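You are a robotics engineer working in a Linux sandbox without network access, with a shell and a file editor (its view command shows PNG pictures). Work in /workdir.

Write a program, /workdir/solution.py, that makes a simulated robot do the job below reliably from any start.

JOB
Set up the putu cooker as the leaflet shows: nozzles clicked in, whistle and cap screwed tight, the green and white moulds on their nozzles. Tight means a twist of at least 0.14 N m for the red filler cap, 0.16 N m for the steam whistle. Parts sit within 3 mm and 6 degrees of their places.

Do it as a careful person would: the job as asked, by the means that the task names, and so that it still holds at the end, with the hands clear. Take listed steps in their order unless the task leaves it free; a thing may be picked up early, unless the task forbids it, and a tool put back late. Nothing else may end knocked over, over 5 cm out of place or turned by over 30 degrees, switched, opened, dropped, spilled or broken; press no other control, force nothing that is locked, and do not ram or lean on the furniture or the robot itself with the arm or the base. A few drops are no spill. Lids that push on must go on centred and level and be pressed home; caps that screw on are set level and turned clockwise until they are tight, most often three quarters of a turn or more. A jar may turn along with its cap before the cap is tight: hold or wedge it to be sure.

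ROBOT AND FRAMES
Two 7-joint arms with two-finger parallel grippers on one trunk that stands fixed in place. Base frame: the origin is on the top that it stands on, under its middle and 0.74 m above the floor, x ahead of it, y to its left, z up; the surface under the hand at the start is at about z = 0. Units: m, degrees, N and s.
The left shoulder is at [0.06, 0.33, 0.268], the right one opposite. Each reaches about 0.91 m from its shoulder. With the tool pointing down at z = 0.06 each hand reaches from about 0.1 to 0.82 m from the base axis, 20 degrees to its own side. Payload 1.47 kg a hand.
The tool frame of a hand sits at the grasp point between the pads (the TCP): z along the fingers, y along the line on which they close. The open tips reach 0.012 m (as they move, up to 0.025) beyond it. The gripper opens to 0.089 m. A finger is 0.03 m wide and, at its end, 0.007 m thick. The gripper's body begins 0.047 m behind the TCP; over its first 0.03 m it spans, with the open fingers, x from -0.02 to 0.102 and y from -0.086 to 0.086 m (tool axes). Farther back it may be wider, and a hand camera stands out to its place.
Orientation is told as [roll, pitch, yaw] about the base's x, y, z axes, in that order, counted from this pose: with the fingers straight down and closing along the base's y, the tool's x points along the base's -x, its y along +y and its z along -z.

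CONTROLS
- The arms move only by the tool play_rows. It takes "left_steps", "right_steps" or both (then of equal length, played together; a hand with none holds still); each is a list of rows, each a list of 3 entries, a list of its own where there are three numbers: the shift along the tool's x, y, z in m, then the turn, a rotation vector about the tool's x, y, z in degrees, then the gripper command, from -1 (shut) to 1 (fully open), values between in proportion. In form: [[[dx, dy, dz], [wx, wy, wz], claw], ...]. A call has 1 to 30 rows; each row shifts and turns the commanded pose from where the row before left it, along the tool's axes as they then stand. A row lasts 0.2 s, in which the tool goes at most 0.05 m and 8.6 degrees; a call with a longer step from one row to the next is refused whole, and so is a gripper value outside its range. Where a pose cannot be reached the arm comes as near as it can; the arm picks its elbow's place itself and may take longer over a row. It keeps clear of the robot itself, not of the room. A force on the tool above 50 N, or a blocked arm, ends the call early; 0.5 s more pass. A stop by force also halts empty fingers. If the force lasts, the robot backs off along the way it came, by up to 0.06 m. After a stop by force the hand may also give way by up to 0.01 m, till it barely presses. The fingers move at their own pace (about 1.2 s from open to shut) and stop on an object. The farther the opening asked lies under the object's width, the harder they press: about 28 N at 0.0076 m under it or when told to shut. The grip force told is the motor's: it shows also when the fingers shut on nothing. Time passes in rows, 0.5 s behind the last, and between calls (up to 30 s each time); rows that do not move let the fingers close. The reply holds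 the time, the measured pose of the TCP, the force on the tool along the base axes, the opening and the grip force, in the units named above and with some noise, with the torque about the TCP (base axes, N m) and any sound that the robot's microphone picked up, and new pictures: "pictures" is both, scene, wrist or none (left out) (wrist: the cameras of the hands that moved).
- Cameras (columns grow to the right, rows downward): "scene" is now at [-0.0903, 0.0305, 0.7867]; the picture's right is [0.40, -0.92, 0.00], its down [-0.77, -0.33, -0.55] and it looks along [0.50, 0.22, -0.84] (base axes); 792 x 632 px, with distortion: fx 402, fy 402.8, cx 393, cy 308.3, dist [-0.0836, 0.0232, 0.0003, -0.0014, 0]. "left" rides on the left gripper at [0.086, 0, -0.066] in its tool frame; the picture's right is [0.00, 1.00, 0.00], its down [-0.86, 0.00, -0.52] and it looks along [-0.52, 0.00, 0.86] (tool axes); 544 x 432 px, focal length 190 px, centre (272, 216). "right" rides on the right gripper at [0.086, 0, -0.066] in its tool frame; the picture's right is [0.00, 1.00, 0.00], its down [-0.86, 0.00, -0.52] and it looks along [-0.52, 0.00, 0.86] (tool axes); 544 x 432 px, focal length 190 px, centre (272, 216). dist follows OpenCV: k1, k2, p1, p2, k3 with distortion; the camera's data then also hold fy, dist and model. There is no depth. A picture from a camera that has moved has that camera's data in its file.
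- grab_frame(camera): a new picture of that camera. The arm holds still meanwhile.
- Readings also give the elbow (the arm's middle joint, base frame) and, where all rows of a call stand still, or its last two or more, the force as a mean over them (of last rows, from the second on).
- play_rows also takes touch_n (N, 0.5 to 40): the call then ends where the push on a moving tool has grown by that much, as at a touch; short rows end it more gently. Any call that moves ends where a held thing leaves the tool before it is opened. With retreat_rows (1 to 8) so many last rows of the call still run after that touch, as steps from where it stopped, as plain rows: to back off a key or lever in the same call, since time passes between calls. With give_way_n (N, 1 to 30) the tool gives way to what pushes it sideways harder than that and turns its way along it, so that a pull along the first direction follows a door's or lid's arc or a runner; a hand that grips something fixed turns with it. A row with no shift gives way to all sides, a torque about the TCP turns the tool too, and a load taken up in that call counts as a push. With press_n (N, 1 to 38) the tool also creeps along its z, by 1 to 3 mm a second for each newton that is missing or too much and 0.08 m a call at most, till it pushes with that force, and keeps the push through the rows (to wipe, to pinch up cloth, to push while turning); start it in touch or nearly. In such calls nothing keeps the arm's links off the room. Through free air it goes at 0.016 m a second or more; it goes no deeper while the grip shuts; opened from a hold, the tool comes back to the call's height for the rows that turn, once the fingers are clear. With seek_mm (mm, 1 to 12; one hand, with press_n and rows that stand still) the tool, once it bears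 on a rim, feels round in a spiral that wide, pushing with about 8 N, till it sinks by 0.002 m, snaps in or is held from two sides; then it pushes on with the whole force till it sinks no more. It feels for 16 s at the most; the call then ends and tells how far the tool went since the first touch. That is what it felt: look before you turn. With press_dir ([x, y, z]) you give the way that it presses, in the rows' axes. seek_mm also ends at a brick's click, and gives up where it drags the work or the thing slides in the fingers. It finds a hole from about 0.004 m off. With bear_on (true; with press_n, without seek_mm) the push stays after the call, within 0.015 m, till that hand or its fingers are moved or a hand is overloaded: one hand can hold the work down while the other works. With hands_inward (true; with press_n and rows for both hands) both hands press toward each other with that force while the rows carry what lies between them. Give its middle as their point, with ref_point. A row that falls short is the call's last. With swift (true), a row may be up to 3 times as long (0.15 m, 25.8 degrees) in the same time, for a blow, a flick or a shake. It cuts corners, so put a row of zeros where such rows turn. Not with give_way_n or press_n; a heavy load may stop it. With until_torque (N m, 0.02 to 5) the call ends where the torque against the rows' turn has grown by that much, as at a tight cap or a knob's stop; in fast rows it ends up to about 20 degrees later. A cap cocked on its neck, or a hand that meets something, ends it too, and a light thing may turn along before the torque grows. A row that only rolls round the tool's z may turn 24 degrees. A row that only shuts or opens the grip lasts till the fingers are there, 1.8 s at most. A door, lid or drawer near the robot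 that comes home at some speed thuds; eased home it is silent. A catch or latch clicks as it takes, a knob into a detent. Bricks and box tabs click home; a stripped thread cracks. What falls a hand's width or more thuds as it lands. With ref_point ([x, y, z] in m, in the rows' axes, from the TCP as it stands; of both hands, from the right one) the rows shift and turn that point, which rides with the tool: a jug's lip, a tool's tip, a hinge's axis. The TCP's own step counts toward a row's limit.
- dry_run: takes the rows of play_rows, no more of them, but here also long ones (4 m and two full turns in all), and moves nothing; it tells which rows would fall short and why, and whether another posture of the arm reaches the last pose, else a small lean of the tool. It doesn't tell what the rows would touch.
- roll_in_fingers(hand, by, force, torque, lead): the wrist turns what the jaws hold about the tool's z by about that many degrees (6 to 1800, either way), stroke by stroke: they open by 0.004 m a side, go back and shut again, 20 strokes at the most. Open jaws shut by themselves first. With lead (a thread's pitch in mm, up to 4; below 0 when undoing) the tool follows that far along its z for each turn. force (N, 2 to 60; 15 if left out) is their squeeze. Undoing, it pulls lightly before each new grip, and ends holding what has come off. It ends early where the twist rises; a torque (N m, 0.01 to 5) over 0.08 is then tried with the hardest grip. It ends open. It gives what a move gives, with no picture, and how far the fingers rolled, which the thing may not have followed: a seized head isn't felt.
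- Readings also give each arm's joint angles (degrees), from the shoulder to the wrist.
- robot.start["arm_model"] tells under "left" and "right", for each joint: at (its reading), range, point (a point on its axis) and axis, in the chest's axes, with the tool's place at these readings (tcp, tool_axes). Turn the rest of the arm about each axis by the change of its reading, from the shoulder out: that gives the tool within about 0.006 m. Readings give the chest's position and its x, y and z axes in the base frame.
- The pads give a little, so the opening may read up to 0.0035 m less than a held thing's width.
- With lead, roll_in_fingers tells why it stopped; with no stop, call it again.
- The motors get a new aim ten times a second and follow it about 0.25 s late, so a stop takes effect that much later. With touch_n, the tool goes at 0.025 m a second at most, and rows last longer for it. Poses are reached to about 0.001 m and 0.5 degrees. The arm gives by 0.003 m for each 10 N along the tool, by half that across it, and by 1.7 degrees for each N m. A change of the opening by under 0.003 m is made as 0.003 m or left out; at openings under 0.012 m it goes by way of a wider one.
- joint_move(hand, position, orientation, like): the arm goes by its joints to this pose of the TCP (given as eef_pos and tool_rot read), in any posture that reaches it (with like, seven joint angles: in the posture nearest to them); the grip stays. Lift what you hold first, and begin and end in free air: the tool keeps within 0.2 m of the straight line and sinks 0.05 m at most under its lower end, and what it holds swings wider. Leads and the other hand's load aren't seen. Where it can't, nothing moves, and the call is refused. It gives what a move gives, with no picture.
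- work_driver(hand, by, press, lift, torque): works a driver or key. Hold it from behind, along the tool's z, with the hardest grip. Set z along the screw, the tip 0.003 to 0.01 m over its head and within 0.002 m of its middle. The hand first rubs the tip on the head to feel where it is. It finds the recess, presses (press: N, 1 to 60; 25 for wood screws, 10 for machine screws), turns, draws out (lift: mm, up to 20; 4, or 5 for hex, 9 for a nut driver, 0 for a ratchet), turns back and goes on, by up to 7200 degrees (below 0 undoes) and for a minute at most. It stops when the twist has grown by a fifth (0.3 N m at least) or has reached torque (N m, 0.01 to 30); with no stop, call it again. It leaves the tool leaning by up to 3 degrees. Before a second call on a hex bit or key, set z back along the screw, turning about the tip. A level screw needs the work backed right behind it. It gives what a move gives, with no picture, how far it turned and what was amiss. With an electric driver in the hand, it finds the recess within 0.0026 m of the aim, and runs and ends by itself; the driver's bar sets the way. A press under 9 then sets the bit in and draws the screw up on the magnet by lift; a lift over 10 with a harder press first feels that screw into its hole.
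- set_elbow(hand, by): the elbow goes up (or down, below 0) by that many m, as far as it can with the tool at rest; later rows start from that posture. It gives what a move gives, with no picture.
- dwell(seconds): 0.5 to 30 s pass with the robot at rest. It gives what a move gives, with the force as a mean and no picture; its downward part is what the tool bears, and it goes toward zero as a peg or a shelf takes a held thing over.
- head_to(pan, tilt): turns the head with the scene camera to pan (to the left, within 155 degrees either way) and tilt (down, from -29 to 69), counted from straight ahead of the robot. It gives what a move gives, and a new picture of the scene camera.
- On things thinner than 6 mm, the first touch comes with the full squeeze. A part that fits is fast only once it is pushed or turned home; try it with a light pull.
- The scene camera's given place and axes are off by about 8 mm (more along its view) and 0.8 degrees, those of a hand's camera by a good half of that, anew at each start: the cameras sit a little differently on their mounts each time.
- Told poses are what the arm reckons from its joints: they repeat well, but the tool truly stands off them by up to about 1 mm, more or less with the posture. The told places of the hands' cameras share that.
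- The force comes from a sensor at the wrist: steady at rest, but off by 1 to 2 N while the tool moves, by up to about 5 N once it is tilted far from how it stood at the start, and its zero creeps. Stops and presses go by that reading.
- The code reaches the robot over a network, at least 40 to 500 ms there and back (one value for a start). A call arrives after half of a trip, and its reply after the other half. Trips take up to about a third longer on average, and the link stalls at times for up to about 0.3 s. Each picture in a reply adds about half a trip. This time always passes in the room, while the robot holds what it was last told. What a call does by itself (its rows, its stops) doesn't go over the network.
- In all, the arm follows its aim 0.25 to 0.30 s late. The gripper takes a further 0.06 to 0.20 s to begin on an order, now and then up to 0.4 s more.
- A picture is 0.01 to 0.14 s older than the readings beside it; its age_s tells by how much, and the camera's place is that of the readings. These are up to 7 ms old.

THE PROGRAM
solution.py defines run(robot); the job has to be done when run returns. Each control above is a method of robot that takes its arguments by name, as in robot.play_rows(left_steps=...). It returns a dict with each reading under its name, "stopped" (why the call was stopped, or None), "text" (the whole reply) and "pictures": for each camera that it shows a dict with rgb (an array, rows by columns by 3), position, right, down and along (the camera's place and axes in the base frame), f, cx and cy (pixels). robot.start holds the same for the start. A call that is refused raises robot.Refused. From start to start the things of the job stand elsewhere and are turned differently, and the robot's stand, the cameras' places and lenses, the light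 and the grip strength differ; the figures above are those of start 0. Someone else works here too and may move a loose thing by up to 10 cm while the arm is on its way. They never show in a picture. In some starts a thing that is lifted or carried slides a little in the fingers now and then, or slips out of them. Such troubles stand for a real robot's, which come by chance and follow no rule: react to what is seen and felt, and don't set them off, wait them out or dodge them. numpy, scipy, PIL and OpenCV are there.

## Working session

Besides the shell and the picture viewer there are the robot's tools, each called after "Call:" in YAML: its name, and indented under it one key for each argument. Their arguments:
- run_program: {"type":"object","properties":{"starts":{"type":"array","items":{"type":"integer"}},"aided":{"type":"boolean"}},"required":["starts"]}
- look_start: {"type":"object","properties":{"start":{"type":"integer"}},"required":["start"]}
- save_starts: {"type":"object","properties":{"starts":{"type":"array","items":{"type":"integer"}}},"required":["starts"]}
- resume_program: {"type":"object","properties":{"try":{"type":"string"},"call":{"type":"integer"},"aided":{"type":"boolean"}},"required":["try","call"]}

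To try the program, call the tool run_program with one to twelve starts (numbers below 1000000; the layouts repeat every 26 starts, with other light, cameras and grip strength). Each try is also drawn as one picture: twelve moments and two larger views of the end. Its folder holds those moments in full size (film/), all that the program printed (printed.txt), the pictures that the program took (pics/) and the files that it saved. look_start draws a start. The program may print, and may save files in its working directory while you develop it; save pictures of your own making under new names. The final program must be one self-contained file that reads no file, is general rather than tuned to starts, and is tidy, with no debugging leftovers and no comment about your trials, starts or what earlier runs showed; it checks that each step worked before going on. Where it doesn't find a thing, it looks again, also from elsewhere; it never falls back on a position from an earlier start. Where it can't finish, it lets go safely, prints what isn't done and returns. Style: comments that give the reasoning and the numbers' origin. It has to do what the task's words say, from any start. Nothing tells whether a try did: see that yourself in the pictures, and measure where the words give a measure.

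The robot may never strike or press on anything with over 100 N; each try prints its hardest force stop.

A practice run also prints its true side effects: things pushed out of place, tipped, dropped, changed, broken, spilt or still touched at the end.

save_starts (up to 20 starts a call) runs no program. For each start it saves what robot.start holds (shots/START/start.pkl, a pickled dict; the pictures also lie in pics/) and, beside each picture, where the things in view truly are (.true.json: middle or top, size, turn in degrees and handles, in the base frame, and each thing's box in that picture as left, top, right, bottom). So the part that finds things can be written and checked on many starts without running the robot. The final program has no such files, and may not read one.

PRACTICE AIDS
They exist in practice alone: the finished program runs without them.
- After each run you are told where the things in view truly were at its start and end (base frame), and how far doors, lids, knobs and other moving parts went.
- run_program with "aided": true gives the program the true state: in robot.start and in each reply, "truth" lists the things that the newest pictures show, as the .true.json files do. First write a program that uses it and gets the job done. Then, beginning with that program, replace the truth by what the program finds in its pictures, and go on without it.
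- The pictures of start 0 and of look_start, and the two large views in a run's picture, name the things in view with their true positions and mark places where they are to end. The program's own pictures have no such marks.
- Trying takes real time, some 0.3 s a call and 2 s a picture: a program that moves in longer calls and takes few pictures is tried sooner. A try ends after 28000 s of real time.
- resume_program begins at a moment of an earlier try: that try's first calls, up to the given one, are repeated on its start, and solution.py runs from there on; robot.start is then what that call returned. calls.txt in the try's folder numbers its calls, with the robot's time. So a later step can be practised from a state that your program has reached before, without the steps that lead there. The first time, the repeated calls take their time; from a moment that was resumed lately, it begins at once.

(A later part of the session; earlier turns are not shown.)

```bash
cd /workdir && cat src/h_plan.py
```

```text
# ---------------------------------------------------------------- planning a grasp

# The straight stretches that the pads may hold: (from this height, to this, the width that the
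# fingers read there, whether the part can be fitted when held so).
HOLDS = {"cap": [(0, .0163, .0368, True)],
         "whistle": [(0, .0134, .0252, True), (.020, .040, .0150, True)],
         "nozzle": [(.016, .028, .0228, True), (.0135, .0153, .0396, False)],
         "mould": [(.040, .0706, .0360, True)]}
# The tilts in which a part may be let go on a flat place: it then stays, or falls into its nearest rest.
RELAY_TILTS = {"cap": (0, 20, 90), "whistle": (95,), "nozzle": (35, 50), "mould": (0, 90)}
RELAY_COST = 3.5    # as much as working with the tool leaning by 75 degrees
STROKE = 100        # a turn that roll_in_fingers makes forwards only
SPARE = .012        # the fingers come open by this much more than the part's width
RUN_UP = .075       # the straight way along the tool's z to a grasp: longer than the whistle


@dataclass(frozen=True, eq=False)
class Grip:
    """A way to hold a part: where it is in the tool frame, between pads that close across its axis.

    In a rough grip the part sits as it happens to, and can only be put down again.
    """
    held: Part
    width: float
    fits: bool
    cost: float = 0.
    rough: bool = False

    @property
    def pitch(self):
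        """The angle between the part's axis and the tool's; above 0 where its top leans to the camera."""
        return math.degrees(math.atan2(self.held.axis[0], -self.held.axis[2]))


@dataclass(frozen=True, eq=False)
class Stance:
    """A pose of the tool at work, and the posture for it."""
    pose: Pose
    joints: np.ndarray

    def posture(self, chain, way):
        """The posture with the tool shifted by way."""
        joints = chain.follow(self.joints, self.pose.shifted(way).p[None], self.pose.R)[0]
        if np.isnan(joints[0]):
            raise Setback("the arm can't come straight to its work")
        return joints


@lru_cache(maxsize=None)
def grips_for(kind):
    """The grips at each pitch between tool and part: the firmest one, and the shallowest ones.

    The line of contact has to lie well inside the pads, and the rest of the part outside the hand.
    """
    grips = []
    for (low, high, width, fits), pitch in product(HOLDS[kind], range(-180, 180, 10)):
        axis, length, tip = direction(180 - pitch, 0), high - low, tip_depth(width)
        cloud = Part(kind, -axis * (low + high) / 2, axis).cloud(.003)
        line = np.outer(np.linspace(-.5, .5, 21) * length, axis)
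        found = {}
        for depth, side in product((.001, .0025, .004, .006, .008, .011, .014), (0, -.005, .005, -.010, .010)):
            middle = np.array([side, 0, tip - depth])
            inset = np.minimum(.015 - np.abs(line[:, 0] + side), depth - line[:, 2])
            share = np.mean(inset > .002)
            if inset.max() < .0039 or share * length < min(.005, .9 * length):
                continue
            if hand_distance(hand_boxes(width + .004), cloud + middle) < .001:
                continue
            cost = 1 - share + max(0, 1 - inset.max() / .008) + abs(side) / .03
            grip = Grip(Part(kind, middle - axis * (low + high) / 2, axis), width, fits, cost)
            found.setdefault(side, grip)
            found["firmest"] = min(found.get("firmest", grip), grip, key=lambda grip: grip.cost)
        grips += list(dict.fromkeys(found[key] for key in ("firmest", -.010, 0, .010) if key in found))
    return grips


def axial_grip(kind, width, tips):
    """The grip with the tool on the part's axis and the fingertips at this height over its foot."""
    return Grip(Part(kind, np.array([0, 0, tip_depth(width) + tips]), -UP), width, True)


# For turning, the tips stay 3 mm or more above the lid to the end. For pressing, they stand on
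# the nozzle's flange, 2 mm clear of its dome on either side.
FASTENING = {"cap": axial_grip("cap", .0368, .0045), "whistle": axial_grip("whistle", .0252, .0025),
             "nozzle": axial_grip("nozzle", .0268, .0153)}


def poses_round(held, part, rolls):
    """The tool poses in which the held part is where part is, rolled about its axis from level jaws."""
    def frame(axis, jaws):
        jaws = unit(jaws - axis * (jaws @ axis))
        return np.column_stack([np.cross(jaws, axis), jaws, axis])

    level = np.cross(UP, part.axis) if 1 < part.tilt < 179 else np.array([0., 1, 0])
    R = (Rotation.from_rotvec(np.outer(np.radians(rolls), part.axis)).as_matrix()
         @ frame(part.axis, level) @ frame(held.axis, np.array([0., 1, 0])).T)
    return part.foot - R @ held.foot, R


def aligned(tool, held, part):
    """The pose, turned as little as can be from the tool's, in which the held part is where part is."""
    axis = tool.R @ held.axis
    R = turn(unit(np.cross(axis, part.axis)), angle_between(axis, part.axis)) @ tool.R
    return Pose(part.foot - R @ held.foot, R)


def rate(room, arm, p, R, width, part, taking, onward=(.06 * UP,)):
    """Costs and postures for rows of tool poses at work on a part; the cost is infinite where it can't be.

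    The hand has to come along its z if it is taking the part, and to go on by each onward shift.
    It is cheaper the less it leans and the more room it has. 1.5 mm covers what the fits may be off.
    """
    lean = np.degrees(np.arccos(np.clip(-R[:, 2, 2], -1, 1)))
    cost, joints = np.where(lean < 88, (lean / 40) ** 2, np.inf), np.full((len(p), 7), np.nan)
    ways = [np.tile(way, (len(p), 1)) for way in onward] + [-RUN_UP * R[:, :, 2]] * taking
    for way in [0 * p] + ways:
        rows = np.flatnonzero(np.isfinite(cost))
        if len(rows):
            gap = room.clearance((p + way)[rows], R[rows], width + SPARE, without=part)
            cost[rows] += np.where(gap > .0015, 3 * np.exp(-np.maximum(gap, 0) / .003), np.inf)
    for flipped in (False, True):
        rows = np.flatnonzero(np.isfinite(cost) & np.isnan(joints[:, 0]))
        if len(rows):
            joints[rows] = room.reach(arm.chain, p[rows], R[rows], flipped, [way[rows] for way in ways])
            cost[rows] += 2.5 * flipped
    cost[np.isnan(joints[:, 0])] = np.inf
    return cost, joints


class Options:
    """All stances for some grips on a part in some poses; the arrays run by grip, pose and roll."""

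    def __init__(self, room, arm, grips, parts, taking, rolls=range(0, 360, 15)):
        self.grips, shape = grips, (len(grips), len(parts), len(rolls))
        self.p, self.R = np.zeros(shape + (3,)), np.zeros(shape + (3, 3))
        self.cost, self.joints = np.zeros(shape), np.zeros(shape + (7,))
        for (i, grip), (j, part) in product(enumerate(grips), enumerate(parts)):
            self.p[i, j], self.R[i, j] = poses_round(grip.held, part, np.array(rolls))
        for width in {grip.width for grip in grips}:
            rows = np.array([grip.width == width for grip in grips])
            cost, joints = rate(room, arm, self.p[rows].reshape(-1, 3), self.R[rows].reshape(-1, 3, 3),
                                width, parts[0], taking)
            self.cost[rows], self.joints[rows] = cost.reshape(-1, *shape[1:]), joints.reshape(-1, *shape[1:], 7)
        # A second try should not just repeat the first.
        self.cost += room.doubt * room.dice.random(shape)

    @property
    def least(self):
        """Each grip's least cost."""
        return self.cost.min((1, 2), initial=np.inf)

    def stance(self, row):
        """The cheapest stance for the grip in this row."""
        best = (row, *np.unravel_index(self.cost[row].argmin(), self.cost.shape[1:]))
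        return Stance(Pose(self.p[best], self.R[best]), self.joints[best])


def fitting_options(room, arm, grips, station):
    """Stances at a station. The camera should stand over the lid: it sees best what is beneath it."""
    part = station.at_height(REST_Z[station.kind]).moved(room.boiler)
    options = Options(room, arm, grips, [part], False)
    options.cost += .3 * (1 - options.R[..., 0] @ unit((room.boiler.p - part.foot) * [1, 1, 0]))
    for cost, grip in zip(options.cost, grips):
        cost += abs(grip.pitch) / 60 + max(0, -15 - grip.pitch) / 10 if grip.fits else np.inf
    return options


def free_spots(room, arm, part):
    """Flat places between a part and the boiler, on the board if may be, easy to reach and with 55 mm free."""
    xs, ys = np.arange(room.back - .43, room.back - .12, .02), room.boiler.p[1] + np.arange(-.42, .42, .02)
    spots = np.array([[x, y, room.ground((x, y))] for x, y in product(xs, ys)])
    free = cKDTree(room.cloud(part)[:, :2]).query(spots[:, :2])[0]
    radius = np.linalg.norm((spots - arm.chain.shoulder)[:, :2], axis=1)
    cost = np.linalg.norm(spots - part.foot, axis=1) + np.linalg.norm(spots - room.boiler.p, axis=1)
    cost += np.abs(radius - .4) + .2 * (spots[:, 2] != BOARD_Z)
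    cramped = np.min([guard.distance(spots) for guard in room.guards], axis=0) < .19
    cost[(free < .055) | ~np.isin(spots[:, 2], (0, BOARD_Z)) | cramped] = np.inf
    chosen = []
    while len(chosen) < 3 and np.isfinite(cost).any():
        chosen.append(spots[cost.argmin()])
        cost[np.linalg.norm(spots - chosen[-1], axis=1) < .1] = np.inf
    return chosen


def relay_options(room, arm, grips, part, station):
    """Stances that put a part down in a free place; their costs include taking it from there to its station."""
    poses = []
    for spot, tilt in product(free_spots(room, arm, part), RELAY_TILTS[part.kind]):
        for azimuth in range(0, 360, 30 if tilt else 90):
            pose = part.centred(spot, direction(max(tilt, 1.5), azimuth))
            poses.append(pose.at_height(pose.foot[2] + spot[2] - pose.rings()[..., 2].min()))
    # The part itself comes first, so that it isn't taken for an obstacle.
    options = Options(room, arm, grips, [part] + poses, False, (0, 180))
    known = [grip for grip in grips_for(part.kind) if grip.fits and -20 <= grip.pitch <= 80]
    onward = fitting_options(room, arm, known, station).least + [grip.cost for grip in known]
    picks = Options(room, arm, known, [part] + poses, True, (0, 180)).cost.min(2)
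    # Where no grip would do from there, a further relay has to follow.
    later = np.minimum((picks + onward[:, None]).min(0), [12 + pose.tilt / 10 for pose in [part] + poses])
    options.cost += np.append(np.inf, RELAY_COST + later[1:])[:, None]
    return options


def plan_pick(room, arm, part, station):
    """The grip and the stance in which to take a part, all the way to its station reckoned in; or None."""
    picks = Options(room, arm, grips_for(part.kind), [part], True)
    rows = np.flatnonzero(np.isfinite(picks.least))
    grips = [picks.grips[row] for row in rows]
    cost = picks.least[rows] + [grip.cost for grip in grips] + plan_places(room, arm, grips, part, station)[0]
    return (grips[cost.argmin()], picks.stance(rows[cost.argmin()])) if np.isfinite(cost).any() else None


def orientations(rolls, pitches, yaws):
    return Rotation.from_euler("xyz", lattice(rolls, pitches, yaws), degrees=True).as_matrix() @ TOOL_DOWN


def rough_picks(room, arm, part, cloud):
    """For each opening, the best grip and stance in which the pads just close on these points of a part.

    Narrow, deep and central grips are the safer ones.
    """
    tools = orientations(range(-20, 21, 10), range(-75, 76, 15), range(0, 360, 15))
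    middle, jaws = cloud.mean(0), tools[:, :, 1]
    across = (cloud - middle) @ jaws.T
    widths, offsets = np.ceil(np.ptp(across, axis=0) / .007) * .007, (across.max(0) + across.min(0)) / 2
    # A long part would slew out of pads that meet it at a slant. End to end, they need all of it between them.
    slant = np.abs(jaws @ part.axis)
    square = (part.height < .05) | (slant < .35) | ((slant > .97) & (widths > part.height) & (widths < .08))
    for width in np.unique(widths[square]):
        rows, side, depth = lattice(np.flatnonzero(square & (widths == width)), [-.008, 0, .008], [.002, .006, .01]).T
        R, shifts = tools[rows.astype(int)], np.column_stack([side, offsets[rows.astype(int)], depth - tip_depth(width)])
        p = middle + (R @ shifts[..., None])[..., 0]
        advance = tip_depth(width - .004) - tip_depth(width + SPARE)    # of the tips as they shut
        cost, joints = rate(room, arm, p + advance * R[:, :, 2], R, width, part, True, ())
        cost += (width - 2 * depth + np.abs(side) + math.dist(middle, part.centre)) / .01
        best = (cost + room.doubt * room.dice.random(len(cost))).argmin()
        if np.isfinite(cost[best]):
            pose = Pose(p[best], R[best])
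            yield Grip(part.moved(pose.inverse()), width, False, cost[best], True), Stance(pose, joints[best])


def plan_rough_pick(room, arm, part):
    """A grip and a stance to draw a part out of a tight place, a long one also by either half; or None."""
    cloud = part.cloud()
    upper = (cloud - part.centre) @ part.axis > 0
    pieces = [cloud] + [cloud[upper], cloud[~upper]] * int(part.height > .05)
    plans = [plan for piece in pieces for plan in rough_picks(room, arm, part, piece)]
    return min(plans, key=lambda plan: plan[0].cost, default=None)


def plan_rough_place(room, arm, grip, taken):
    """The stance that puts a part down as it lay, but in a free place; failing that, the one that took it."""
    part = grip.held.moved(taken.pose)
    under = flat_pose(*part.centre[:2], 0).shifted(part.rings()[..., 2].min() * UP)
    poses = [Pose(spot, turn(UP, yaw)) @ under.inverse() @ taken.pose
             for spot in free_spots(room, arm, part) for yaw in range(0, 360, 15)]
    if not poses:
        return taken
    cost, joints = rate(room, arm, np.array([pose.p for pose in poses]), np.array([pose.R for pose in poses]),
                        grip.width, part, False)
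    return Stance(poses[cost.argmin()], joints[cost.argmin()]) if np.isfinite(cost).any() else taken


def plan_push(room, arm, part):
    """A stance behind a part, and the way from there along which the fingertips push it into the open; or None."""
    cloud, others, ground = part.cloud(), cKDTree(room.cloud(part)), room.ground(part.centre)
    gauges = [lambda points: others.query(points)[0]]
    gauges += [block.distance for block in room.blocks() + room.guards if block.height > ground]
    R = orientations((-15, 0, 15), range(-45, 46, 15), range(0, 360, 30))
    tips = R[:, :, 2] * tip_depth(SPARE)
    tips[:, 2] = (R[:, 2] @ np.vstack(finger_blocks(SPARE)).T).min(1)
    plans = []
    for way in (direction(90, azimuth) for azimuth in range(0, 360, 15)):
        # The part may slide along what it touches, but it must not be pushed into anything, nor off the lid.
        gaps = np.array([[gauge(cloud + length * way).min() for gauge in gauges] for length in (0, .02, .04, .07)])
        if (gaps < np.minimum(gaps[0], .003) - .003).any() or room.ground(part.centre + .07 * way) < ground - .02:
            continue
        for back in (.025, .035, .05):
            p, length = np.append((part.centre - back * way)[:2], ground + .003) - tips, back + .045
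            cost, joints = rate(room, arm, p, R, 0, part, True, np.outer((.25, .5, .75, 1), length * way))
            for start in (p, p - .02 * R[:, :, 2]):
                cost[room.clearance(start, R, SPARE) < .002] = np.inf
            cost += 4 * np.abs(R[:, :, 2] @ way) - min(gaps[-1].min(), .05) / .01 + room.doubt * room.dice.random()
            best = cost.argmin()
            if np.isfinite(cost[best]):
                plans.append((cost[best], Stance(Pose(p[best], R[best]), joints[best]), length * way))
    return min(plans, key=lambda plan: plan[0])[1:] if plans else None


def plan_places(room, arm, grips, part, station):
    """For each grip the cost of going on from the pick; and the options at the station and for a relay.

    A relay is only worked out where the station is hard to get at.
    """
    fitting = fitting_options(room, arm, grips, station)
    if fitting.least.min(initial=np.inf) < 2 * RELAY_COST:
        return fitting.least, fitting, None
    relay = relay_options(room, arm, grips, part, station)
    return np.minimum(fitting.least, relay.least), fitting, relay


def plan_strokes(room, arm, grip, part):
    """The stance from which the tool has the most room to roll a stroke clockwise, and 15 degrees either way."""
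    p, R = poses_round(grip.held, part, -np.arange(0, 360, 15))
    cost, joints = rate(room, arm, p, R, grip.width, part, True)
    spans = (np.arange(len(p))[:, None] + np.arange(-1, STROKE // 15 + 3)) % len(p)
    total = cost[spans].sum(1) + room.doubt * room.dice.random(len(p))
    # The wrist must not run into its stop on the way.
    total[~(np.abs(np.diff(joints[spans], axis=1)) < 20).all((1, 2))] = np.inf
    if not np.isfinite(total).any():
        raise Setback("the hand has no room to turn it")
    return Stance(Pose(p[total.argmin()], R[total.argmin()]), joints[total.argmin()])
```

```bash
cd /workdir && cat src/i_job.py
```

```text
# ---------------------------------------------------------------- the job

LEAD_MM = {"cap": 3., "whistle": 1.4}       # how far each sinks in a turn
TORQUE = .25        # N m: half as much again as the 0.16 that the job asks for
# The push that sets a part on. A nozzle's stem is tight in its socket; the boiler slides at 5 to 10 N sideways.
PUSH = {"cap": 5, "whistle": 5, "nozzle": 15, "mould": 5}
# Where to try a part that meets the rim, in steps of about its play: twice by sight, then beside
# that. The pads fix its place across the jaws, so most of the tries lie along them.
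PECKS = [np.zeros(2)] + sorted(lattice(range(-4, 5), range(-1, 2)), key=lambda step: math.hypot(step[0], 2.2 * step[1]))
PLAY = {"cap": .0012, "whistle": .001, "nozzle": .0015, "mould": .003}


class Job:
    """The state of the work, and its steps."""

    def __init__(self, robot):
        self.arms = [Arm(robot, hand) for hand in ("left", "right")]
        self.room = Room([arm.chain.shoulder for arm in self.arms])
        self.arm = None                 # the arm at work
        self.grip = self.taken = None   # how it holds its part, and the stance in which it took it
        self.lost = None                # a part that has left the fingers, as it was last held
        self.missed = []                # the parts that it has tried to take since it last took one
        self.fast = []                  # the stations whose part has been tightened or pressed home
        # The head looks at the middle of the work. Till the shelves are seen, keep to 0.15 beyond that.
        head = robot.start["pictures"]["scene"]
        eye, along = np.array(head["position"]), np.array(head["along"])
        self.middle = self.last_seen = eye - along * eye[2] / along[2]
        self.room.back = self.middle[0] + .15

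    def look(self, *where, **how):
        return look(self.room, self.arm, *where, **how)

    def use(self, *points):
        """Work with the arm that reaches all of these points best; the other one gets out of its way.

        An arm works at ease up to 0.6 from its shoulder and from 0.3 beyond the other's; then
        there is no cause to change.
        """
        def strain(pair):
            own, other = ([math.dist(p[:2], arm.chain.shoulder[:2]) for p in points] for arm in pair)
            return max(0, max(own) - .6, 2 * (.3 - min(other))) - .03 * (pair[0] is self.arm)

        arm, idle = min(self.arms, self.arms[::-1], key=strain)
        if arm is not self.arm:
            park(self.room, idle)
            self.arm = arm
        if self.room.boiler and not arm.calibrated:
            self.calibrate()

    # ------------------------------------------------------------ finding things

    def calibrate(self):
        """Calibrate the hand camera on the boiler. False if that can't be seen where it was thought to be."""
        views = self.look(self.room.boiler.p + .1 * UP, .16, 5)
        found = calibrate(views, self.room.boiler, self.room.fitted) if len(views) >= 3 else None
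        if found:
            (self.arm.mount, self.room.boiler), self.arm.calibrated = found, True
        return bool(found)

    def overview(self, offsets):
        """Views from 0.45 away of places along the top; each takes in about 0.4 to all sides."""
        return [view for dy in offsets for view in self.look(self.middle + [0, dy, 0], .45, 2)]

    def find_boiler(self, views=()):
        """Find the boiler wherever it is."""
        before = self.room.boiler
        for offsets in ((), (0,), (.3, -.3)):
            views = [*views, *self.overview(offsets)]
            for self.room.boiler in boiler_guesses(views, self.room.fitted)[:2]:
                if self.calibrate():
                    return
            self.room.boiler = before
        raise Setback("the boiler isn't to be seen")

    def survey(self):
        """Find the boiler, the shelves, the board, the tray and, roughly, the parts."""
        room = self.room
        self.use(self.middle)
        views = self.overview((.22, -.22))
        room.board = find_board(views, self.middle, .45, range(0, 180, 3))
        if room.board:
            room.back = find_back(views, room.board) or room.back
        self.find_boiler(views)
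        for view in views:
            view.mount(self.arm.mount)
        notice(room, views, self.middle, np.array([.3, .6]))
        room.tray = find_tray(room.loose)
        if room.board:
            views = self.look(room.board.p, .28, 4)
            room.board = find_board(views, room.board.p, .02, room.board.yaw + np.arange(-4, 4.1, .5)) or room.board
            notice(room, views, room.board.p, .22)
        return True

    def track(self, views):
        """Bring the boiler's pose up to date from these views, or else seek it. False if it had to be sought."""
        pose = track_boiler(views, self.room.boiler, self.room.fitted, self.arm.held)
        if pose:
            self.room.boiler = pose
        elif not self.calibrate():
            self.find_boiler()
        return bool(pose)

    def search(self, wanted):
        """Look over the top, first where a part was last seen, till the test wanted() holds."""
        room = self.room
        places = lattice([room.back - .14, room.back - .40], room.boiler.p[1] + np.linspace(-.6, .6, 5), [0])
        places = sorted(places, key=lambda place: np.linalg.norm(place - self.last_seen))
        for place in [self.last_seen * [1, 1, 0]] + places:
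            self.use(place)
            notice(room, self.look(place + room.ground(place) * UP, .28, 4), place, .2)
            if wanted():
                return
        raise Setback("it isn't to be seen anywhere on the top")

    def find(self, station):
        """A loose part for the station, just seen from close by; and those views."""
        room = self.room

        def candidates():
            return [part for part in room.loose if part.kind == station.kind and part.dough in (station.dough, "")]

        def trouble(part):
            """First any that is in the way on the lid; then those that are surely right, stand up, and are near."""
            return (3 * (part.centre[2] < LID_Z) + 2 * (part.dough != station.dough) + .4 * (part.tilt > 60)
                    + math.dist(part.foot, room.boiler.p) + room.doubt * room.dice.random() / 2)

        if self.lost:
            # Even if there is another one to go on with, this one may lie in the way.
            count, self.last_seen, self.lost = len(candidates()), self.lost.centre, None
            self.search(lambda: len(candidates()) > count)
        for _ in range(4):
            if not candidates():
                self.search(candidates)
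            part = min(candidates(), key=trouble)
            self.use(part.foot, station.moved(room.boiler).foot)
            self.last_seen = part.centre
            views = self.look(part.centre, .2 if part.kind == "mould" else .16, 3, 30)
            if part.kind == "mould" and part.tilt > 45:
                # Only its ends tell which is the top, and which dough it holds.
                views += [view for end in (-1, 1) for view in self.look(part.centre, .2, 1, face=end * part.axis)]
            if len(views) < 2:
                room.forget(part)
            seen = [other for other in notice(room, views, part.centre, .13) if other.name == station.name]
            nearest = min(seen, key=lambda other: math.dist(other.centre, part.centre), default=None)
            if nearest and math.dist(nearest.centre, part.centre) < .03:
                return nearest, views
        raise Setback("it doesn't stay in sight")

    # ------------------------------------------------------------ taking and putting down

    def pick_up(self, station):
        """Take a part for the station. One that is hard to get at, or was missed twice, is brought out first."""
        part, views = self.find(station)
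        room, arm = self.room, self.arm
        misses = sum(map(part.same, self.missed)) % 4
        self.missed.append(part)
        plan = (misses < 2 and plan_pick(room, arm, part, station)) or (misses < 3 and plan_rough_pick(room, arm, part))
        if not plan:
            return self.push_clear(part)
        grip, stance = plan
        self.come_over(stance, grip.width + SPARE)
        # The last look comes as late as can be: someone may have moved the part meanwhile.
        view = arm.view()
        fit, score, _ = refit(room, part, views + [view])
        still_there = agreement(fit, view, room.hidden(view, fit.centre, fit.kind, fit))
        if score < .4 or (still_there is not None and still_there < .4):
            raise Setback("it is no longer where it was")
        pose = aligned(stance.pose, grip.held, fit)
        self.go_in(pose)
        arm.grip(0)
        if not (.01 if grip.rough else grip.width - .003) < arm.width < grip.width + .003:
            self.let_go(grip.width, -RUN_UP * pose.R[:, 2])
            raise Setback("the fingers didn't close on it as they should")
        self.grip, self.taken = replace(grip, width=arm.width) if grip.rough else grip, Stance(pose, arm.joints)
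        arm.held, arm.heard, self.missed = grip.held, "", []
        room.forget(part)
        self.carry(arm.aim.shifted(-RUN_UP * pose.R[:, 2] if grip.rough else .05 * UP), .01)

    def push_clear(self, part):
        """Push a part out of a place where the fingers can't get round it, with too little force to move the boiler."""
        room, arm = self.room, self.arm
        plan = plan_push(room, arm, part)
        if not plan:
            raise Setback("there is no way to get at it")
        stance, way = plan
        self.come_over(stance, SPARE)
        self.go_in(stance.pose)
        arm.shift(way, .005, touch_n=4)
        room.forget(part)
        room.loose.append(part.centred(np.append((arm.pose.p + .02 * unit(way))[:2], part.centre[2]), part.axis))
        arm.shift(-RUN_UP * stance.pose.R[:, 2], .015)

    def come_over(self, stance, opening):
        """Bring the fingers to where they can go straight in."""
        self.arm.grip(opening)
        travel(self.room, self.arm, stance.posture(self.arm.chain, -RUN_UP * stance.pose.R[:, 2]))

    def go_in(self, pose):
        """Go to a pose round a part, feeling for anything in the way."""
        arm = self.arm
        start = pose.shifted(-RUN_UP * pose.R[:, 2])
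        # The force reads 1 to 2 N off in motion; a stop from that doesn't come twice.
        if not (arm.line(start) and (arm.line(pose, .005, touch_n=3) or arm.line(pose, .002, touch_n=4))):
            arm.line(start)
            raise Setback("the fingers met something")

    def let_go(self, width, way=.06 * UP):
        self.arm.grip(width + SPARE)
        self.arm.held = None
        self.arm.shift(way, .015)

    def holding(self):
        """Whether the part is still between the fingers. If they hold it by another place, it has to be put down."""
        arm = self.arm
        if arm.held and (abs(arm.width - self.grip.width) > .004 or "left the tool" in (arm.stopped or "")):
            arm.settle()
            if arm.width < .002:
                self.lost, arm.held = arm.held.moved(arm.pose), None
            else:
                self.grip = replace(self.grip, width=arm.width, rough=True)
        return bool(arm.held)

    def carry(self, target, step, **options):
        """Go straight with the part in hand. False if the move was stopped."""
        arrived = self.arm.line(target, step, **options)
        if not self.holding():
            raise Setback("it slipped out of the fingers")
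        return arrived

    def deliver(self, station, by_sight=True):
        """Take the part in hand to its station, or put it down where it can be taken better."""
        room, arm = self.room, self.arm
        if self.grip.rough:
            return self.lay_aside()
        grip = replace(self.grip, held=arm.held)
        cost, fitting, relay = plan_places(room, arm, [grip], arm.held.moved(arm.pose), station)
        if not np.isfinite(cost[0]):
            return self.lay_aside()
        if cost[0] < fitting.least[0]:
            return self.put_down(relay.stance(0))
        height = RIM_Z[station.kind] + .03 - REST_Z[station.kind]
        travel(room, arm, fitting.stance(0).posture(arm.chain, height * UP))
        if self.sight() or not by_sight:
            return self.set_on(station)
        self.track(self.look(room.boiler.p + .1 * UP, .2, 2))
        return self.deliver(station, by_sight=False)

    def lay_aside(self):
        """Put down what is in the hand as it lay when it was taken."""
        if self.holding():
            self.put_down(plan_rough_place(self.room, self.arm, self.grip, self.taken))
        return True

    def put_down(self, stance):
        arm = self.arm
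        travel(self.room, arm, stance.posture(arm.chain, .04 * UP))
        self.carry(stance.pose.shifted(-.008 * UP), .003, touch_n=3)
        part = arm.held.moved(arm.pose)
        self.let_go(self.grip.width)
        self.room.loose.append(part)

    # ------------------------------------------------------------ fitting

    def sight(self, foot_z=None):
        """Measure the part in the hand and the boiler in one picture, so that the camera's errors cancel.

        One view tells little about the part's height, so that is taken from a touch if there was
        one. False if the boiler's marks don't show where they were.
        """
        arm = self.arm
        view, part = arm.view(), arm.held.moved(arm.pose)
        hidden = self.room.hidden(view, part.centre, part.kind)
        fit = fit_held(part.at_height(foot_z or part.foot[2]), view, hidden, height_known=bool(foot_z))
        arm.held = fit.moved(arm.pose.inverse())
        return self.confirm_boiler(view)

    def confirm_boiler(self, view):
        """Refine the boiler's pose from a view in which the hand hides much of it. False if it isn't borne out."""
        pose, counts = fit_boiler([view], self.room.boiler, self.room.fitted, self.arm.held)
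        near = len(counts) >= 2 and sum(counts) >= 50 and math.dist(pose.p, self.room.boiler.p) < .003
        if near:
            self.room.boiler = pose
        return near

    def foot_z(self):
        return self.arm.held.moved(self.arm.pose).foot[2]

    def set_on(self, station):
        """Lower the part onto its station; where it meets the rim, lift it and try beside."""
        room, arm, kind = self.room, self.arm, station.kind
        rim, rest = RIM_Z[kind], REST_Z[kind]
        for count, peck in enumerate(PECKS):
            part = station.at_height(rest).moved(room.boiler)
            home = aligned(arm.aim, arm.held, part).shifted(level_axes(arm.aim)[:, :2] @ peck * PLAY[kind])
            if self.grip.rough or room.clearance(home.p[None], home.R[None], arm.width, without=part)[0] < 0:
                self.carry(arm.aim.shifted(.03 * UP), .01)
                raise Setback("as it now sits in the fingers, the hand has no room")
            self.carry(home.shifted((max(self.foot_z(), rim + .006) - rest) * UP), .003)
            for force, step in ((3, .004), (PUSH[kind], .001)):
                if self.foot_z() > rest + .001:
                    self.carry(home.shifted(-.006 * UP), step, touch_n=force)
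            if self.foot_z() < (rim + rest) / 2:
                room.fitted.append(station.at_height(rest))
                return self.let_go(self.grip.width)
            if count == 0:
                self.sight(rim if abs(self.foot_z() - rim) < .003 else None)
            # High enough to come free even if it has slid, and is in after all.
            self.carry(arm.aim.shifted((rim - rest) * UP), .004)
        self.carry(arm.aim.shifted(.03 * UP), .01)
        self.grip = replace(self.grip, rough=True)
        if kind == "cap":
            # Its outline doesn't tell which way up it is, and it may have turned over in a fall.
            arm.held = arm.held.centred(arm.held.centre, -arm.held.axis)
        raise Setback("it doesn't go onto its station")

    def inspect(self, station):
        """The height of the part on a station. If it is not there, or stands askew, it counts as loose again."""
        room = self.room
        believed = next(part for part in room.fitted if part.same(station))
        self.use(station.moved(room.boiler).foot)
        views = self.look(believed.moved(room.boiler).centre, .17, 2, 30)
        if not self.track(views):
            raise Setback("the boiler didn't show where it was")
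        part = believed.moved(room.boiler)
        hidden = [room.hidden(view, part.centre, part.kind, part) for view in views]
        fit = fit_part(part, views, hidden, slack=(.002, .002, .02, 0, 0, 0))
        dough = dough_at(fit, views, hidden) if part.kind == "mould" else ""
        room.fitted.remove(believed)
        stands = (support(fit, views, hidden)[0] > .4 and math.dist(fit.foot[:2], part.foot[:2]) < .004
                  and dough in (part.dough, ""))
        if not (stands or station in self.fast):
            self.last_seen = part.centre
            room.loose.append(replace(part, dough=dough))
            raise Setback("it doesn't stand on its station")
        room.fitted.append(station.at_height(fit.foot[2]) if stands else believed)
        if not stands:
            self.fast.remove(station)
            raise Setback("it doesn't show on its station")
        return fit.foot[2]

    def screw_down(self, station, height):
        """Turn the cap or the whistle clockwise till it is tight, in strokes for which the hand has room.

        Binding can end a stroke too, so a stop counts only if a new grip can't turn it on by more
        than the give of the pads and the wrist, which is some 25 degrees.
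        """
        room, arm, kind, grip = self.room, self.arm, station.kind, FASTENING[station.kind]
        stance = plan_strokes(room, arm, grip, station.at_height(height).moved(room.boiler))
        self.come_over(stance, grip.width + SPARE)
        self.confirm_boiler(arm.view())
        start = aligned(stance.pose, grip.held, station.at_height(height).moved(room.boiler))
        self.go_in(start)
        stops = 0
        # The whistle, with the finer thread, takes a little over three turns.
        for _ in range(5 * 360 // STROKE):
            rolled, twisted = arm.roll(by=STROKE, force=30, torque=TORQUE, lead=LEAD_MM[kind])
            stops = twisted * (1 + stops * (rolled < 35))
            if stops == 2 or (arm.stopped and not twisted):
                break
            height = max(height - LEAD_MM[kind] / 1000 * rolled / 360, SEAT_Z[kind])
            arm.line(aligned(start, grip.held, station.at_height(height).moved(room.boiler)))
        why = arm.stopped
        self.let_go(grip.width, RUN_UP * UP)
        room.fitted[-1] = station.at_height(height)
        if stops < 2:
            raise Setback(f"it didn't get tight ({why})")
        self.fast.append(station)

    def press_home(self, station, height):
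        """Press a nozzle harder and harder till it clicks, with the fingertips flat on its flange.

        That also sets it level; between the pads it would follow any side load and end askew.
        """
        room, arm, grip = self.room, self.arm, FASTENING["nozzle"]
        options = Options(room, arm, [grip], [station.moved(room.boiler)], True)
        if not np.isfinite(options.least[0]):
            raise Setback("there is no way to press it")
        self.come_over(options.stance(0), grip.width)
        self.confirm_boiler(arm.view())
        home = aligned(options.stance(0).pose, grip.held, station.moved(room.boiler))
        self.go_in(home.shifted((height + .004 - SEAT_Z["nozzle"]) * UP))
        for force in (20, 30, 39):
            arm.line(home.shifted(-.02 * UP), .001, touch_n=force)
            # Until it clicks it stands 3 mm higher or more; a click that was heard allows for more doubt.
            proud = grip.held.moved(arm.pose).foot[2] - SEAT_Z["nozzle"]
            clicked = "snap" in arm.heard and proud < .003
            if clicked:
                break
        arm.shift(RUN_UP * UP, .015)
        if not (clicked or abs(proud) < .002):
            raise Setback("it didn't click home")
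        room.fitted[-1] = station
        self.fast.append(station)

    def advance(self, station):
        """Take the next step for a station. True once its part is seen to be home."""
        if self.holding():
            self.deliver(station)
        elif not any(part.same(station) for part in self.room.fitted):
            self.pick_up(station)
        else:
            height = self.inspect(station)
            if height < station.foot[2] + .002 and (station in self.fast or station.kind == "mould"):
                self.room.fitted[-1] = station
                return True
            self.fast = [other for other in self.fast if other is not station]
            if station.kind in LEAD_MM:
                self.screw_down(station, height)
            elif station.kind == "nozzle":
                self.press_home(station, height)
            else:
                self.room.loose.append(self.room.fitted.pop().moved(self.room.boiler))
        return False

    def withdraw(self):
        park(self.room, self.arm or self.arms[0])
        return True

    def persist(self, what, step, patience):
        """Repeat a step till it returns True, a little differently after each setback; patience limits those.

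        A refused call, or a fit that breaks down on an odd picture, is a setback like any other.
        After every fourth one the camera is calibrated anew.
        """
        self.room.doubt = setbacks = 0
        for _ in range(3 * patience):
            try:
                if step():
                    return True
            except (Setback, self.arms[0].robot.Refused, ValueError, cv2.error) as setback:
                print(f"{what}: {setback}")
                setbacks += 1
                self.room.doubt = min(.3 * setbacks, 1.5)
                if setbacks == patience:
                    break
                if setbacks % 4 == 0 and self.arm:
                    self.arm.calibrated = False
        return False

    def install(self, station):
        """Work at a station till its part is home. That takes four steps if all goes well."""
        if self.persist(station.name, lambda: self.advance(station), 12):
            return True
        self.persist("laying it aside", self.lay_aside, 3)
        return False


def run(robot):
    job, done = Job(robot), dict.fromkeys(STATIONS, False)
    nozzles, moulds = STATIONS[2:6], STATIONS[6:]
    if job.persist("looking round", job.survey, 3):
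        for station in STATIONS[:6]:
            done[station] = job.install(station)
        # The moulds only stand on their nozzles, so a second round makes sure that they still do.
        for nozzle, mould in 2 * list(zip(nozzles, moulds)):
            done[mould] = done[nozzle] and job.install(mould)
    job.persist("withdrawing", job.withdraw, 3)
    for station in STATIONS:
        if not done[station]:
            print(f"not done: the {station.name} at {station.foot[:2]} from the boiler's middle")
```

```bash
cd /workdir && cat t28.py dev.py build.py dbg.py inj.py p.py && ls shots shots/9 shots/9/pics runs | head -80
```

```text
from t14 import *
ims=[]
for r,n in (('032_start13',500),('032_start9',1500),('032_start12',1500),('031_start5',920)):
    job,st=loadjob(r,n);room=job.room;room.doubt=0
    V=runviews(r);tr=[t for d in V[-60:] for t in d['truth'] if t['name'].startswith(('bamboo','steam n')) and t['tilt']>60][-1]
    c=[p for p in room.loose if p.kind==st.kind and p.tilt>60]
    if not c:
        for d in V[::-1]:
            c=[S.Part(*p) for p in d['loose'] if p[0]==st.kind and p[2][2]<.5]
            if c: room.loose.append(c[0]);break
    part=c[0];print(r,part.centre,part.axis,tr['centre'],room.back,[(t['centre'],t['size'],t['yaw']) for d in V for t in d['truth'] if t['name']=='leaflet'][:1])
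    for arm in job.arms:
        room.parked=[S.Block(S.flat_pose(*a.chain.shoulder[:2],0),(0,0),.6,.13) for a in job.arms if a is not arm]
        print('  ',arm.hand,[f(room,arm,part) is not None for f in (S.plan_rough_pick,S.plan_push)])
    ims.append(plan_img(room,centre=part.centre,span=.2,size=380))
cv2.imwrite('m.png',np.hstack(ims))
import pickle,json,glob,types,sys,time,cv2,numpy as np
from mont import mont
np.set_printoptions(precision=4,suppress=True,linewidth=170)
S=types.ModuleType('S');sys.modules['S']=S
exec(compile(''.join(open(f).read() for f in sorted(glob.glob('/workdir/src/*.py'))),'S','exec'),S.__dict__)
from scipy.spatial.transform import Rotation as Rot
def toolpose(d,h): return S.Pose(np.array(d[h+'_eef_pos']),Rot.from_euler('xyz',d[h+'_tool_rot'],degrees=True).as_matrix()@S.TOOL_DOWN)
def start(s): return pickle.load(open(f'/workdir/shots/{s}/start.pkl','rb'))
def truths(s):
    th={}
    for c in ['scene','left','right']:
        for t in json.load(open(f'/workdir/shots/{s}/pics/000_{c}.true.json'))['things']: th[(t['name'],tuple(t['centre']))]=t
    return list(th.values())
def bgr(v): return np.clip(v.rgb[:,:,::-1],0,255).astype(np.uint8).copy()
def overlay(v,parts,at=None,size=200,zoom=3,hid=None):
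    im=cv2.resize(bgr(v),None,fx=zoom,fy=zoom,interpolation=cv2.INTER_CUBIC)
    for p in parts:
        m=v.silhouette(p,np.full(2,-(zoom-1)/2/zoom),im.shape[:2],zoom);cv2.drawContours(im,cv2.findContours(m,0,1)[0],-1,(255,255,0),1)
    m=cv2.resize(v.hidden if hid is None else hid,None,fx=zoom,fy=zoom,interpolation=0);cv2.drawContours(im,cv2.findContours(m,1,1)[0],-1,(255,0,255),1)
    if at is None: return im
    c=(v.project(at)*zoom).astype(int);return S.cut(im,c-size//2,(size,size),0)
STARTS=[1,2,3,5,7,8,10,14]
def data(s): return pickle.load(open(f'/workdir/data/D{s}.pkl','rb'))
def view(d,m=np.zeros(6)): return S.View(d['pic'],m,S.Pose(d['p'],d['R']),d['w'])
def alltruth(D):
    th={}
    for d in D:
        for t in d['truth']: th[(t['name'],tuple(np.round(t['centre'],2)))]=t
    return list(th.values())
def one(D,n): return [t for t in alltruth(D) if t['name']==n][0]

def _part(t): return None if t is None else S.Part(*t)
def _pose(t): return None if t is None else S.Pose(*t)
def rundir(r): return glob.glob(f'/workdir/runs/{r}*')[0]
def runviews(r): return pickle.load(open(rundir(r)+'/views.pkl','rb'))
def rview(r,d):
    f=pics(r)[d['k']-1][:-4];j=json.load(open(f+'.json'))
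    j['rgb']=cv2.imread(f+'.png')[:,:,::-1];return S.View(j,d['mount'],S.Pose(*d['pose']),d['w'])
def rroom(d):
    room=S.Room([np.array([.06,.33,.268]),np.array([.06,-.33,.268])]);room.boiler=_pose(d['boiler']);room.board=_pose(d['board']);room.back=d['back']
    room.loose=[_part(p) for p in d['loose']];room.fitted=[_part(p) for p in d['fitted']];return room
def pics(r): return sorted((f for f in glob.glob(rundir(r)+'/pics/*.png') if '/000_' not in f),key=lambda f:int(f.split('/')[-1].split('_')[0]))
import io
def snaps(r): return pickle.load(open(rundir(r)+'/snaps.pkl','rb'))
def loadjob(r,n):
    sn=[s for s in snaps(r) if s[0]<=n][-1]
    class U(pickle.Unpickler):
        def persistent_load(s,k): return S.STATIONS[k] if isinstance(k,int) else None if k=='robot' else getattr(S,k)
    return U(io.BytesIO(sn[2])).load(),S.STATIONS[sn[1]]
def plan_img(room,extra=(),centre=(.3,.2),span=.5,size=700):
    im=np.full((size,size,3),255,np.uint8);k=size/2/span
    px=lambda P:np.round(np.stack([size/2-(np.asarray(P)[...,1]-centre[1])*k,size/2-(np.asarray(P)[...,0]-centre[0])*k],-1)).astype(np.int32)
    for b in room.blocks()+([S.Block(room.tray,S.TRAY_HALF,0)] if room.tray else []):
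        if b.radius: cv2.circle(im,tuple(map(int,px(b.base.p))),int(b.radius*k),(90,90,90),1)
        else: cv2.polylines(im,[cv2.convexHull(px(b.corners()))],True,(90,90,90),1)
    for p in room.loose+room.pegs()+room.on_boiler():
        for q in px(p.cloud(.002)): cv2.circle(im,tuple(map(int,q)),0,{'cap':(0,0,255),'peg':(120,160,200),'mould':(0,160,0)}.get(p.kind,(0,140,200)))
    for P,c in extra: cv2.polylines(im,[cv2.convexHull(px(P))],True,c,1)
    return im
_lj=loadjob
def loadjob(r,n):
    job,st=_lj(r,n);new=S.Room([a.chain.shoulder for a in job.arms]);room=job.room;room.robot,room.guards=new.robot,new.guards
    room.parked=[S.Block(S.flat_pose(*a.chain.shoulder[:2],0),(0,0),.6,.13) for a in job.arms if a is not job.arm]
    return job,st
import glob,sys
src=''.join(open(f).read() for f in sorted(glob.glob('/workdir/src/*.py')))
for extra in sys.argv[1:]: src+='\n\n'+open(extra).read()
compile(src,'solution','exec');open('/workdir/solution.py','w').write(src);print(len(src.splitlines()),'lines')
# ---- development only
import time as _t, pickle as _pk, traceback as _tb, io as _io
np.set_printoptions(precision=4,suppress=True,linewidth=200)
_NAMES={'cap':'red filler cap','whistle':'steam whistle','nozzle':'steam nozzle','mould':'bamboo'}
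_T={'truth':None,'n':0,'pics':0}
class _Spy:
    def __init__(s,r): s._r=r
    def __getattr__(s,k):
        v=getattr(s._r,k)
        if k in('start','Refused'): return v
        def f(*a,**kw):
            _T['n']+=1
            try: d=v(*a,**kw)
            except s._r.Refused as e: _T['n']-=1;P('   REFUSED',k,e,np.round(kw.get('like',0)),'from',_T['job'].arm.joints.round());raise
            if k=='grab_frame': _T['pics']+=1
            if 'truth' in d and k=='grab_frame': _T['truth']=d['truth']
            if 'time_s' in d: _T['t']=d['time_s']
            if d.get('heard'): P('   heard',d['heard'],k)
            if 'out of reach' in d.get('text',''): P('   STOPPED short',[v for q,v in d.items() if 'out of reach' in q])
            if d.get('stopped') and 'as much as was asked' not in d['stopped'] and 'torque asked' not in d['stopped']: P('   STOPPED',k,d['stopped'])
            return d
        return f
_LOG=open('log.txt','w')
def P(*a): print(f"[{_T['n']} p{_T['pics']} {_T.get('t',0):.0f}s]",*a,file=_LOG,flush=True)
def _err(p):
    T=[t for t in _T['truth'] or [] if _NAMES[p.kind] in t['name']]
    if not T: return ''
    t=min(T,key=lambda t:np.linalg.norm(p.centre-t['centre']));return f"err{((p.centre-t['centre'])*1e3).round(1)} tilt {p.tilt:.1f}/{t['tilt']}"
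def _berr(b):
    if b is None: return 'None'
    T=[t for t in _T['truth'] or [] if 'boiler' in t['name']]
    return f"B{b.p[:2]} {b.yaw:.2f}"+(f" err{((b.p-T[0]['centre'])[:2]*1e3).round(1)}" if T else '')
def _wrap(cls,name,after):
    o=getattr(cls,name)
    def f(s,*a,**k):
        r=o(s,*a,**k);after(s,r,*a,**k);return r
    setattr(cls,name,f)
def _loose(s): return [(p.name,p.centre.round(3).tolist(),round(p.tilt)) for p in s.room.loose]
_wrap(Job,'survey',lambda s,r:P('survey',_berr(s.room.boiler),'back',round(s.room.back,3),'tray',s.room.tray and s.room.tray.p,len(s.room.loose),_loose(s)))
_wrap(Job,'calibrate',lambda s,r:P('calibrate',s.arm.hand,r,s.arm.mount))
_wrap(Job,'find',lambda s,r,st:P('found',r[0].name,r[0].centre,round(r[0].tilt),_err(r[0])))
_wrap(Job,'pick_up',lambda s,r,st:s.arm.held and P(' closed','ROUGH'*s.grip.rough,s.arm.hand,'w',s.arm.width,'pitch',round(s.grip.pitch),'cost',round(s.grip.cost,2),'lean',round(angle_between(-s.taken.pose.R[:,2],UP)),s.taken.joints.round()))
def _r(x): return None if x is None else round(float(x),2)
def _sight(s,r,*a):
    h=s.arm.held;g=s.grip.held
    P(' sight',a,r,'prior',_err(g.moved(s.arm.pose)),'score',_r(_T.get('agree')),'dfoot',((h.foot-g.foot)*1e3).round(1),'dpitch',round(replace(s.grip,held=h).pitch-s.grip.pitch,1),_err(h.moved(s.arm.pose)),_berr(s.room.boiler))
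_wrap(Job,'sight',_sight)
def _line(s,r,t,step=0,**k):
    if k and (s.held or k['touch_n']>10): P('  touch',k['touch_n'],r,'foot',round((s.held or FASTENING['nozzle'].held).moved(s.pose).foot[2],4),s.force)
_wrap(Arm,'line',_line)
_wrap(Job,'put_down',lambda s,r,st:P(' relayed',s.room.loose[-1].centre,round(s.room.loose[-1].tilt)))
_wrap(Job,'inspect',lambda s,r,st:P(' inspect',st.name,round(r,4),'score',_r(_T.get('support')),_err(s.room.fitted[-1].moved(s.room.boiler)),_berr(s.room.boiler)))
_wrap(Job,'push_clear',lambda s,r,p:P(' PUSHED',p.name,p.centre,'->',s.room.loose[-1].centre))
_wrap(Job,'search',lambda s,r,w:P(' searched',_loose(s)))
_sup,_fh=support,fit_held
def support(*a):
    r=_sup(*a);_T['support']=r[0];return r
def fit_held(p,v,h,**k):
    r=_fh(p,v,h,**k);_T['agree']=agreement(r,v,h,0);return r
_V=[];_SN=[]
def _pp(p): return None if p is None else (p.kind,p.foot,p.axis,p.dough)
def _po(p): return None if p is None else (p.p,p.R)
def _view(s,r):
    room=_T['job'].room
    _V.append(dict(n=_T['n'],k=_T['pics'],hand=s.hand,pose=_po(s.pose),w=s.width,mount=s.mount,held=_pp(s.held),boiler=_po(room.boiler),board=_po(room.board),back=room.back,
        loose=[_pp(p) for p in room.loose],fitted=[_pp(p) for p in room.fitted],truth=_T['truth'],by=[f.name for f in _tb.extract_stack()[-7:-2] if f.name!='f']))
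_wrap(Arm,'view',_view)
_wrap(Job,'__init__',lambda s,r,robot:_T.update(job=s))
_R=[]
def _roll(s,r,**k):
    _R.append(round(r[0]))
    if s.stopped: P(' rolled',sum(_R),_R[-1],s.pose.p,r[1] or s.stopped);_R.clear()
_wrap(Arm,'roll',_roll)
class _PK(_pk.Pickler):
    def persistent_id(s,o):
        if isinstance(o,type) and globals().get(o.__name__) is o: return o.__name__
        if isinstance(o,_Spy): return 'robot'
        if isinstance(o,Part):
            for i,st in enumerate(STATIONS):
                if o is st: return i
def _dumps(o):
    f=_io.BytesIO();_PK(f).dump(o);return f.getvalue()
def _loads(b,robot):
    class U(_pk.Unpickler):
        def persistent_load(s,k): return STATIONS[k] if isinstance(k,int) else robot if k=='robot' else globals()[k]
    return U(_io.BytesIO(b)).load()
def _guard(name):
    o=getattr(Job,name)
    def g(s,*a):
        if name=='advance': _SN.append((_T['n'],STATIONS.index(a[0]),_dumps(s)))
        try: return o(s,*a)
        except Exception as e: P('SETBACK','' if isinstance(e,Setback) else _tb.format_exc(),'w',s.arm and s.arm.width,*[x.name for x in a],e,'@',[f.name for f in _tb.extract_tb(e.__traceback__) if f.name!='f'][2:]);raise
    setattr(Job,name,g)
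for _n in('advance','survey','withdraw'): _guard(_n)
_run=run
def _resumed(robot):
    import base64
    job=_T['job']=_loads(base64.b64decode(SNAP[2]),robot);_T['n']=SNAP[0]
    for st in STATIONS[SNAP[1]:SNAP[1]+SNAP[3]]: print(st.name,job.install(st))
def run(robot):
    t=_t.process_time()
    try:
        (_resumed if 'SNAP' in globals() else _run)(_Spy(robot))
        for v in _V[-1:]:
            if v['truth']: P('final',[(t['name'][-11:],t['tilt'],t['foot_top_z'][0]) for t in v['truth'] if t['name'].startswith(('steam','red f','bamboo'))])
    finally: _pk.dump(_V,open('views.pkl','wb'));_pk.dump(_SN,open('snaps.pkl','wb'));P('end cpu',round(_t.process_time()-t))
_print=print
def print(*a,**k):
    if 'file' in k or str(a[0]).startswith('not done'): _print(*a,**k)
# ---- development only: let parts fall on the way, to practise finding and taking them again
_I={'rng':None,'done':set(),'armed':None}
_dl,_sw=Job.deliver,Arm.swing
def _deliver(s,st,**k):
    if _I['rng'] is None:
        _I['rng']=r=np.random.default_rng(int(s.middle[1]*1e6)%100000+SALT);_I['which']=WHICH(r)
    i=STATIONS.index(st)
    if i in _I['which'] and i not in _I['done'] and not s.grip.rough:
        _I['done'].add(i);r=_I['rng']
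        _I['armed']=(s.arm.pose.p,st.moved(s.room.boiler).foot,r.uniform(0,1.1))
    try: return _dl(s,st,**k)
    finally: _I['armed']=None
def _swing(s,joints,halvings=3):
    if _I['armed'] and s.held:
        a,b,f=_I['armed']
        for t in np.linspace(.05,1,20):
            q=s.joints+t*(joints-s.joints);p=s.chain.pose(q).p
            if np.linalg.norm((p-b)[:2])<=max((1-f)*np.linalg.norm((a-b)[:2]),.012):
                _I['armed']=None;_sw(s,q);P('INJECT drop',s.held.name,s.held.moved(s.pose).centre,round(f,2));s.grip(.07);s.grip(0);s.stopped='the held thing left the tool';return False
    return _sw(s,joints,halvings)
Job.deliver,Arm.swing=_deliver,_swing
SALT=1
WHICH=lambda r:{0,1,int(r.integers(2,6)),int(r.integers(6,8)),int(r.integers(8,10))}
runs:
003_start0
004_start0
005_start0
006_start0
007_start0
008_start0
009_start1
009_start8
010_start1
010_start8
011_start10
011_start14
011_start2
011_start3
011_start5
011_start7
011_start8
012_start1
012_start8
013_start8
014_start1
015_start1
016_start1
017_start1
018_start8
019_start8
020_start8
021_start8
022_start0
022_start12
022_start2
022_start4
023_start2
024_start2
025_start2
026_start12
026_start2
026_start3
026_start5
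026_start6
026_start7
027_start1
027_start10
027_start11
027_start13
027_start14
027_start15
027_start8
027_start9
028_start10
028_start11
029_start10
030_start10
031_start10
031_start2
031_start5
031_start7
032_start1
032_start12
032_start13
032_start9

shots:
0
1
10
11
12
13
14
15
2
3
4
5
6
7
8
9
```

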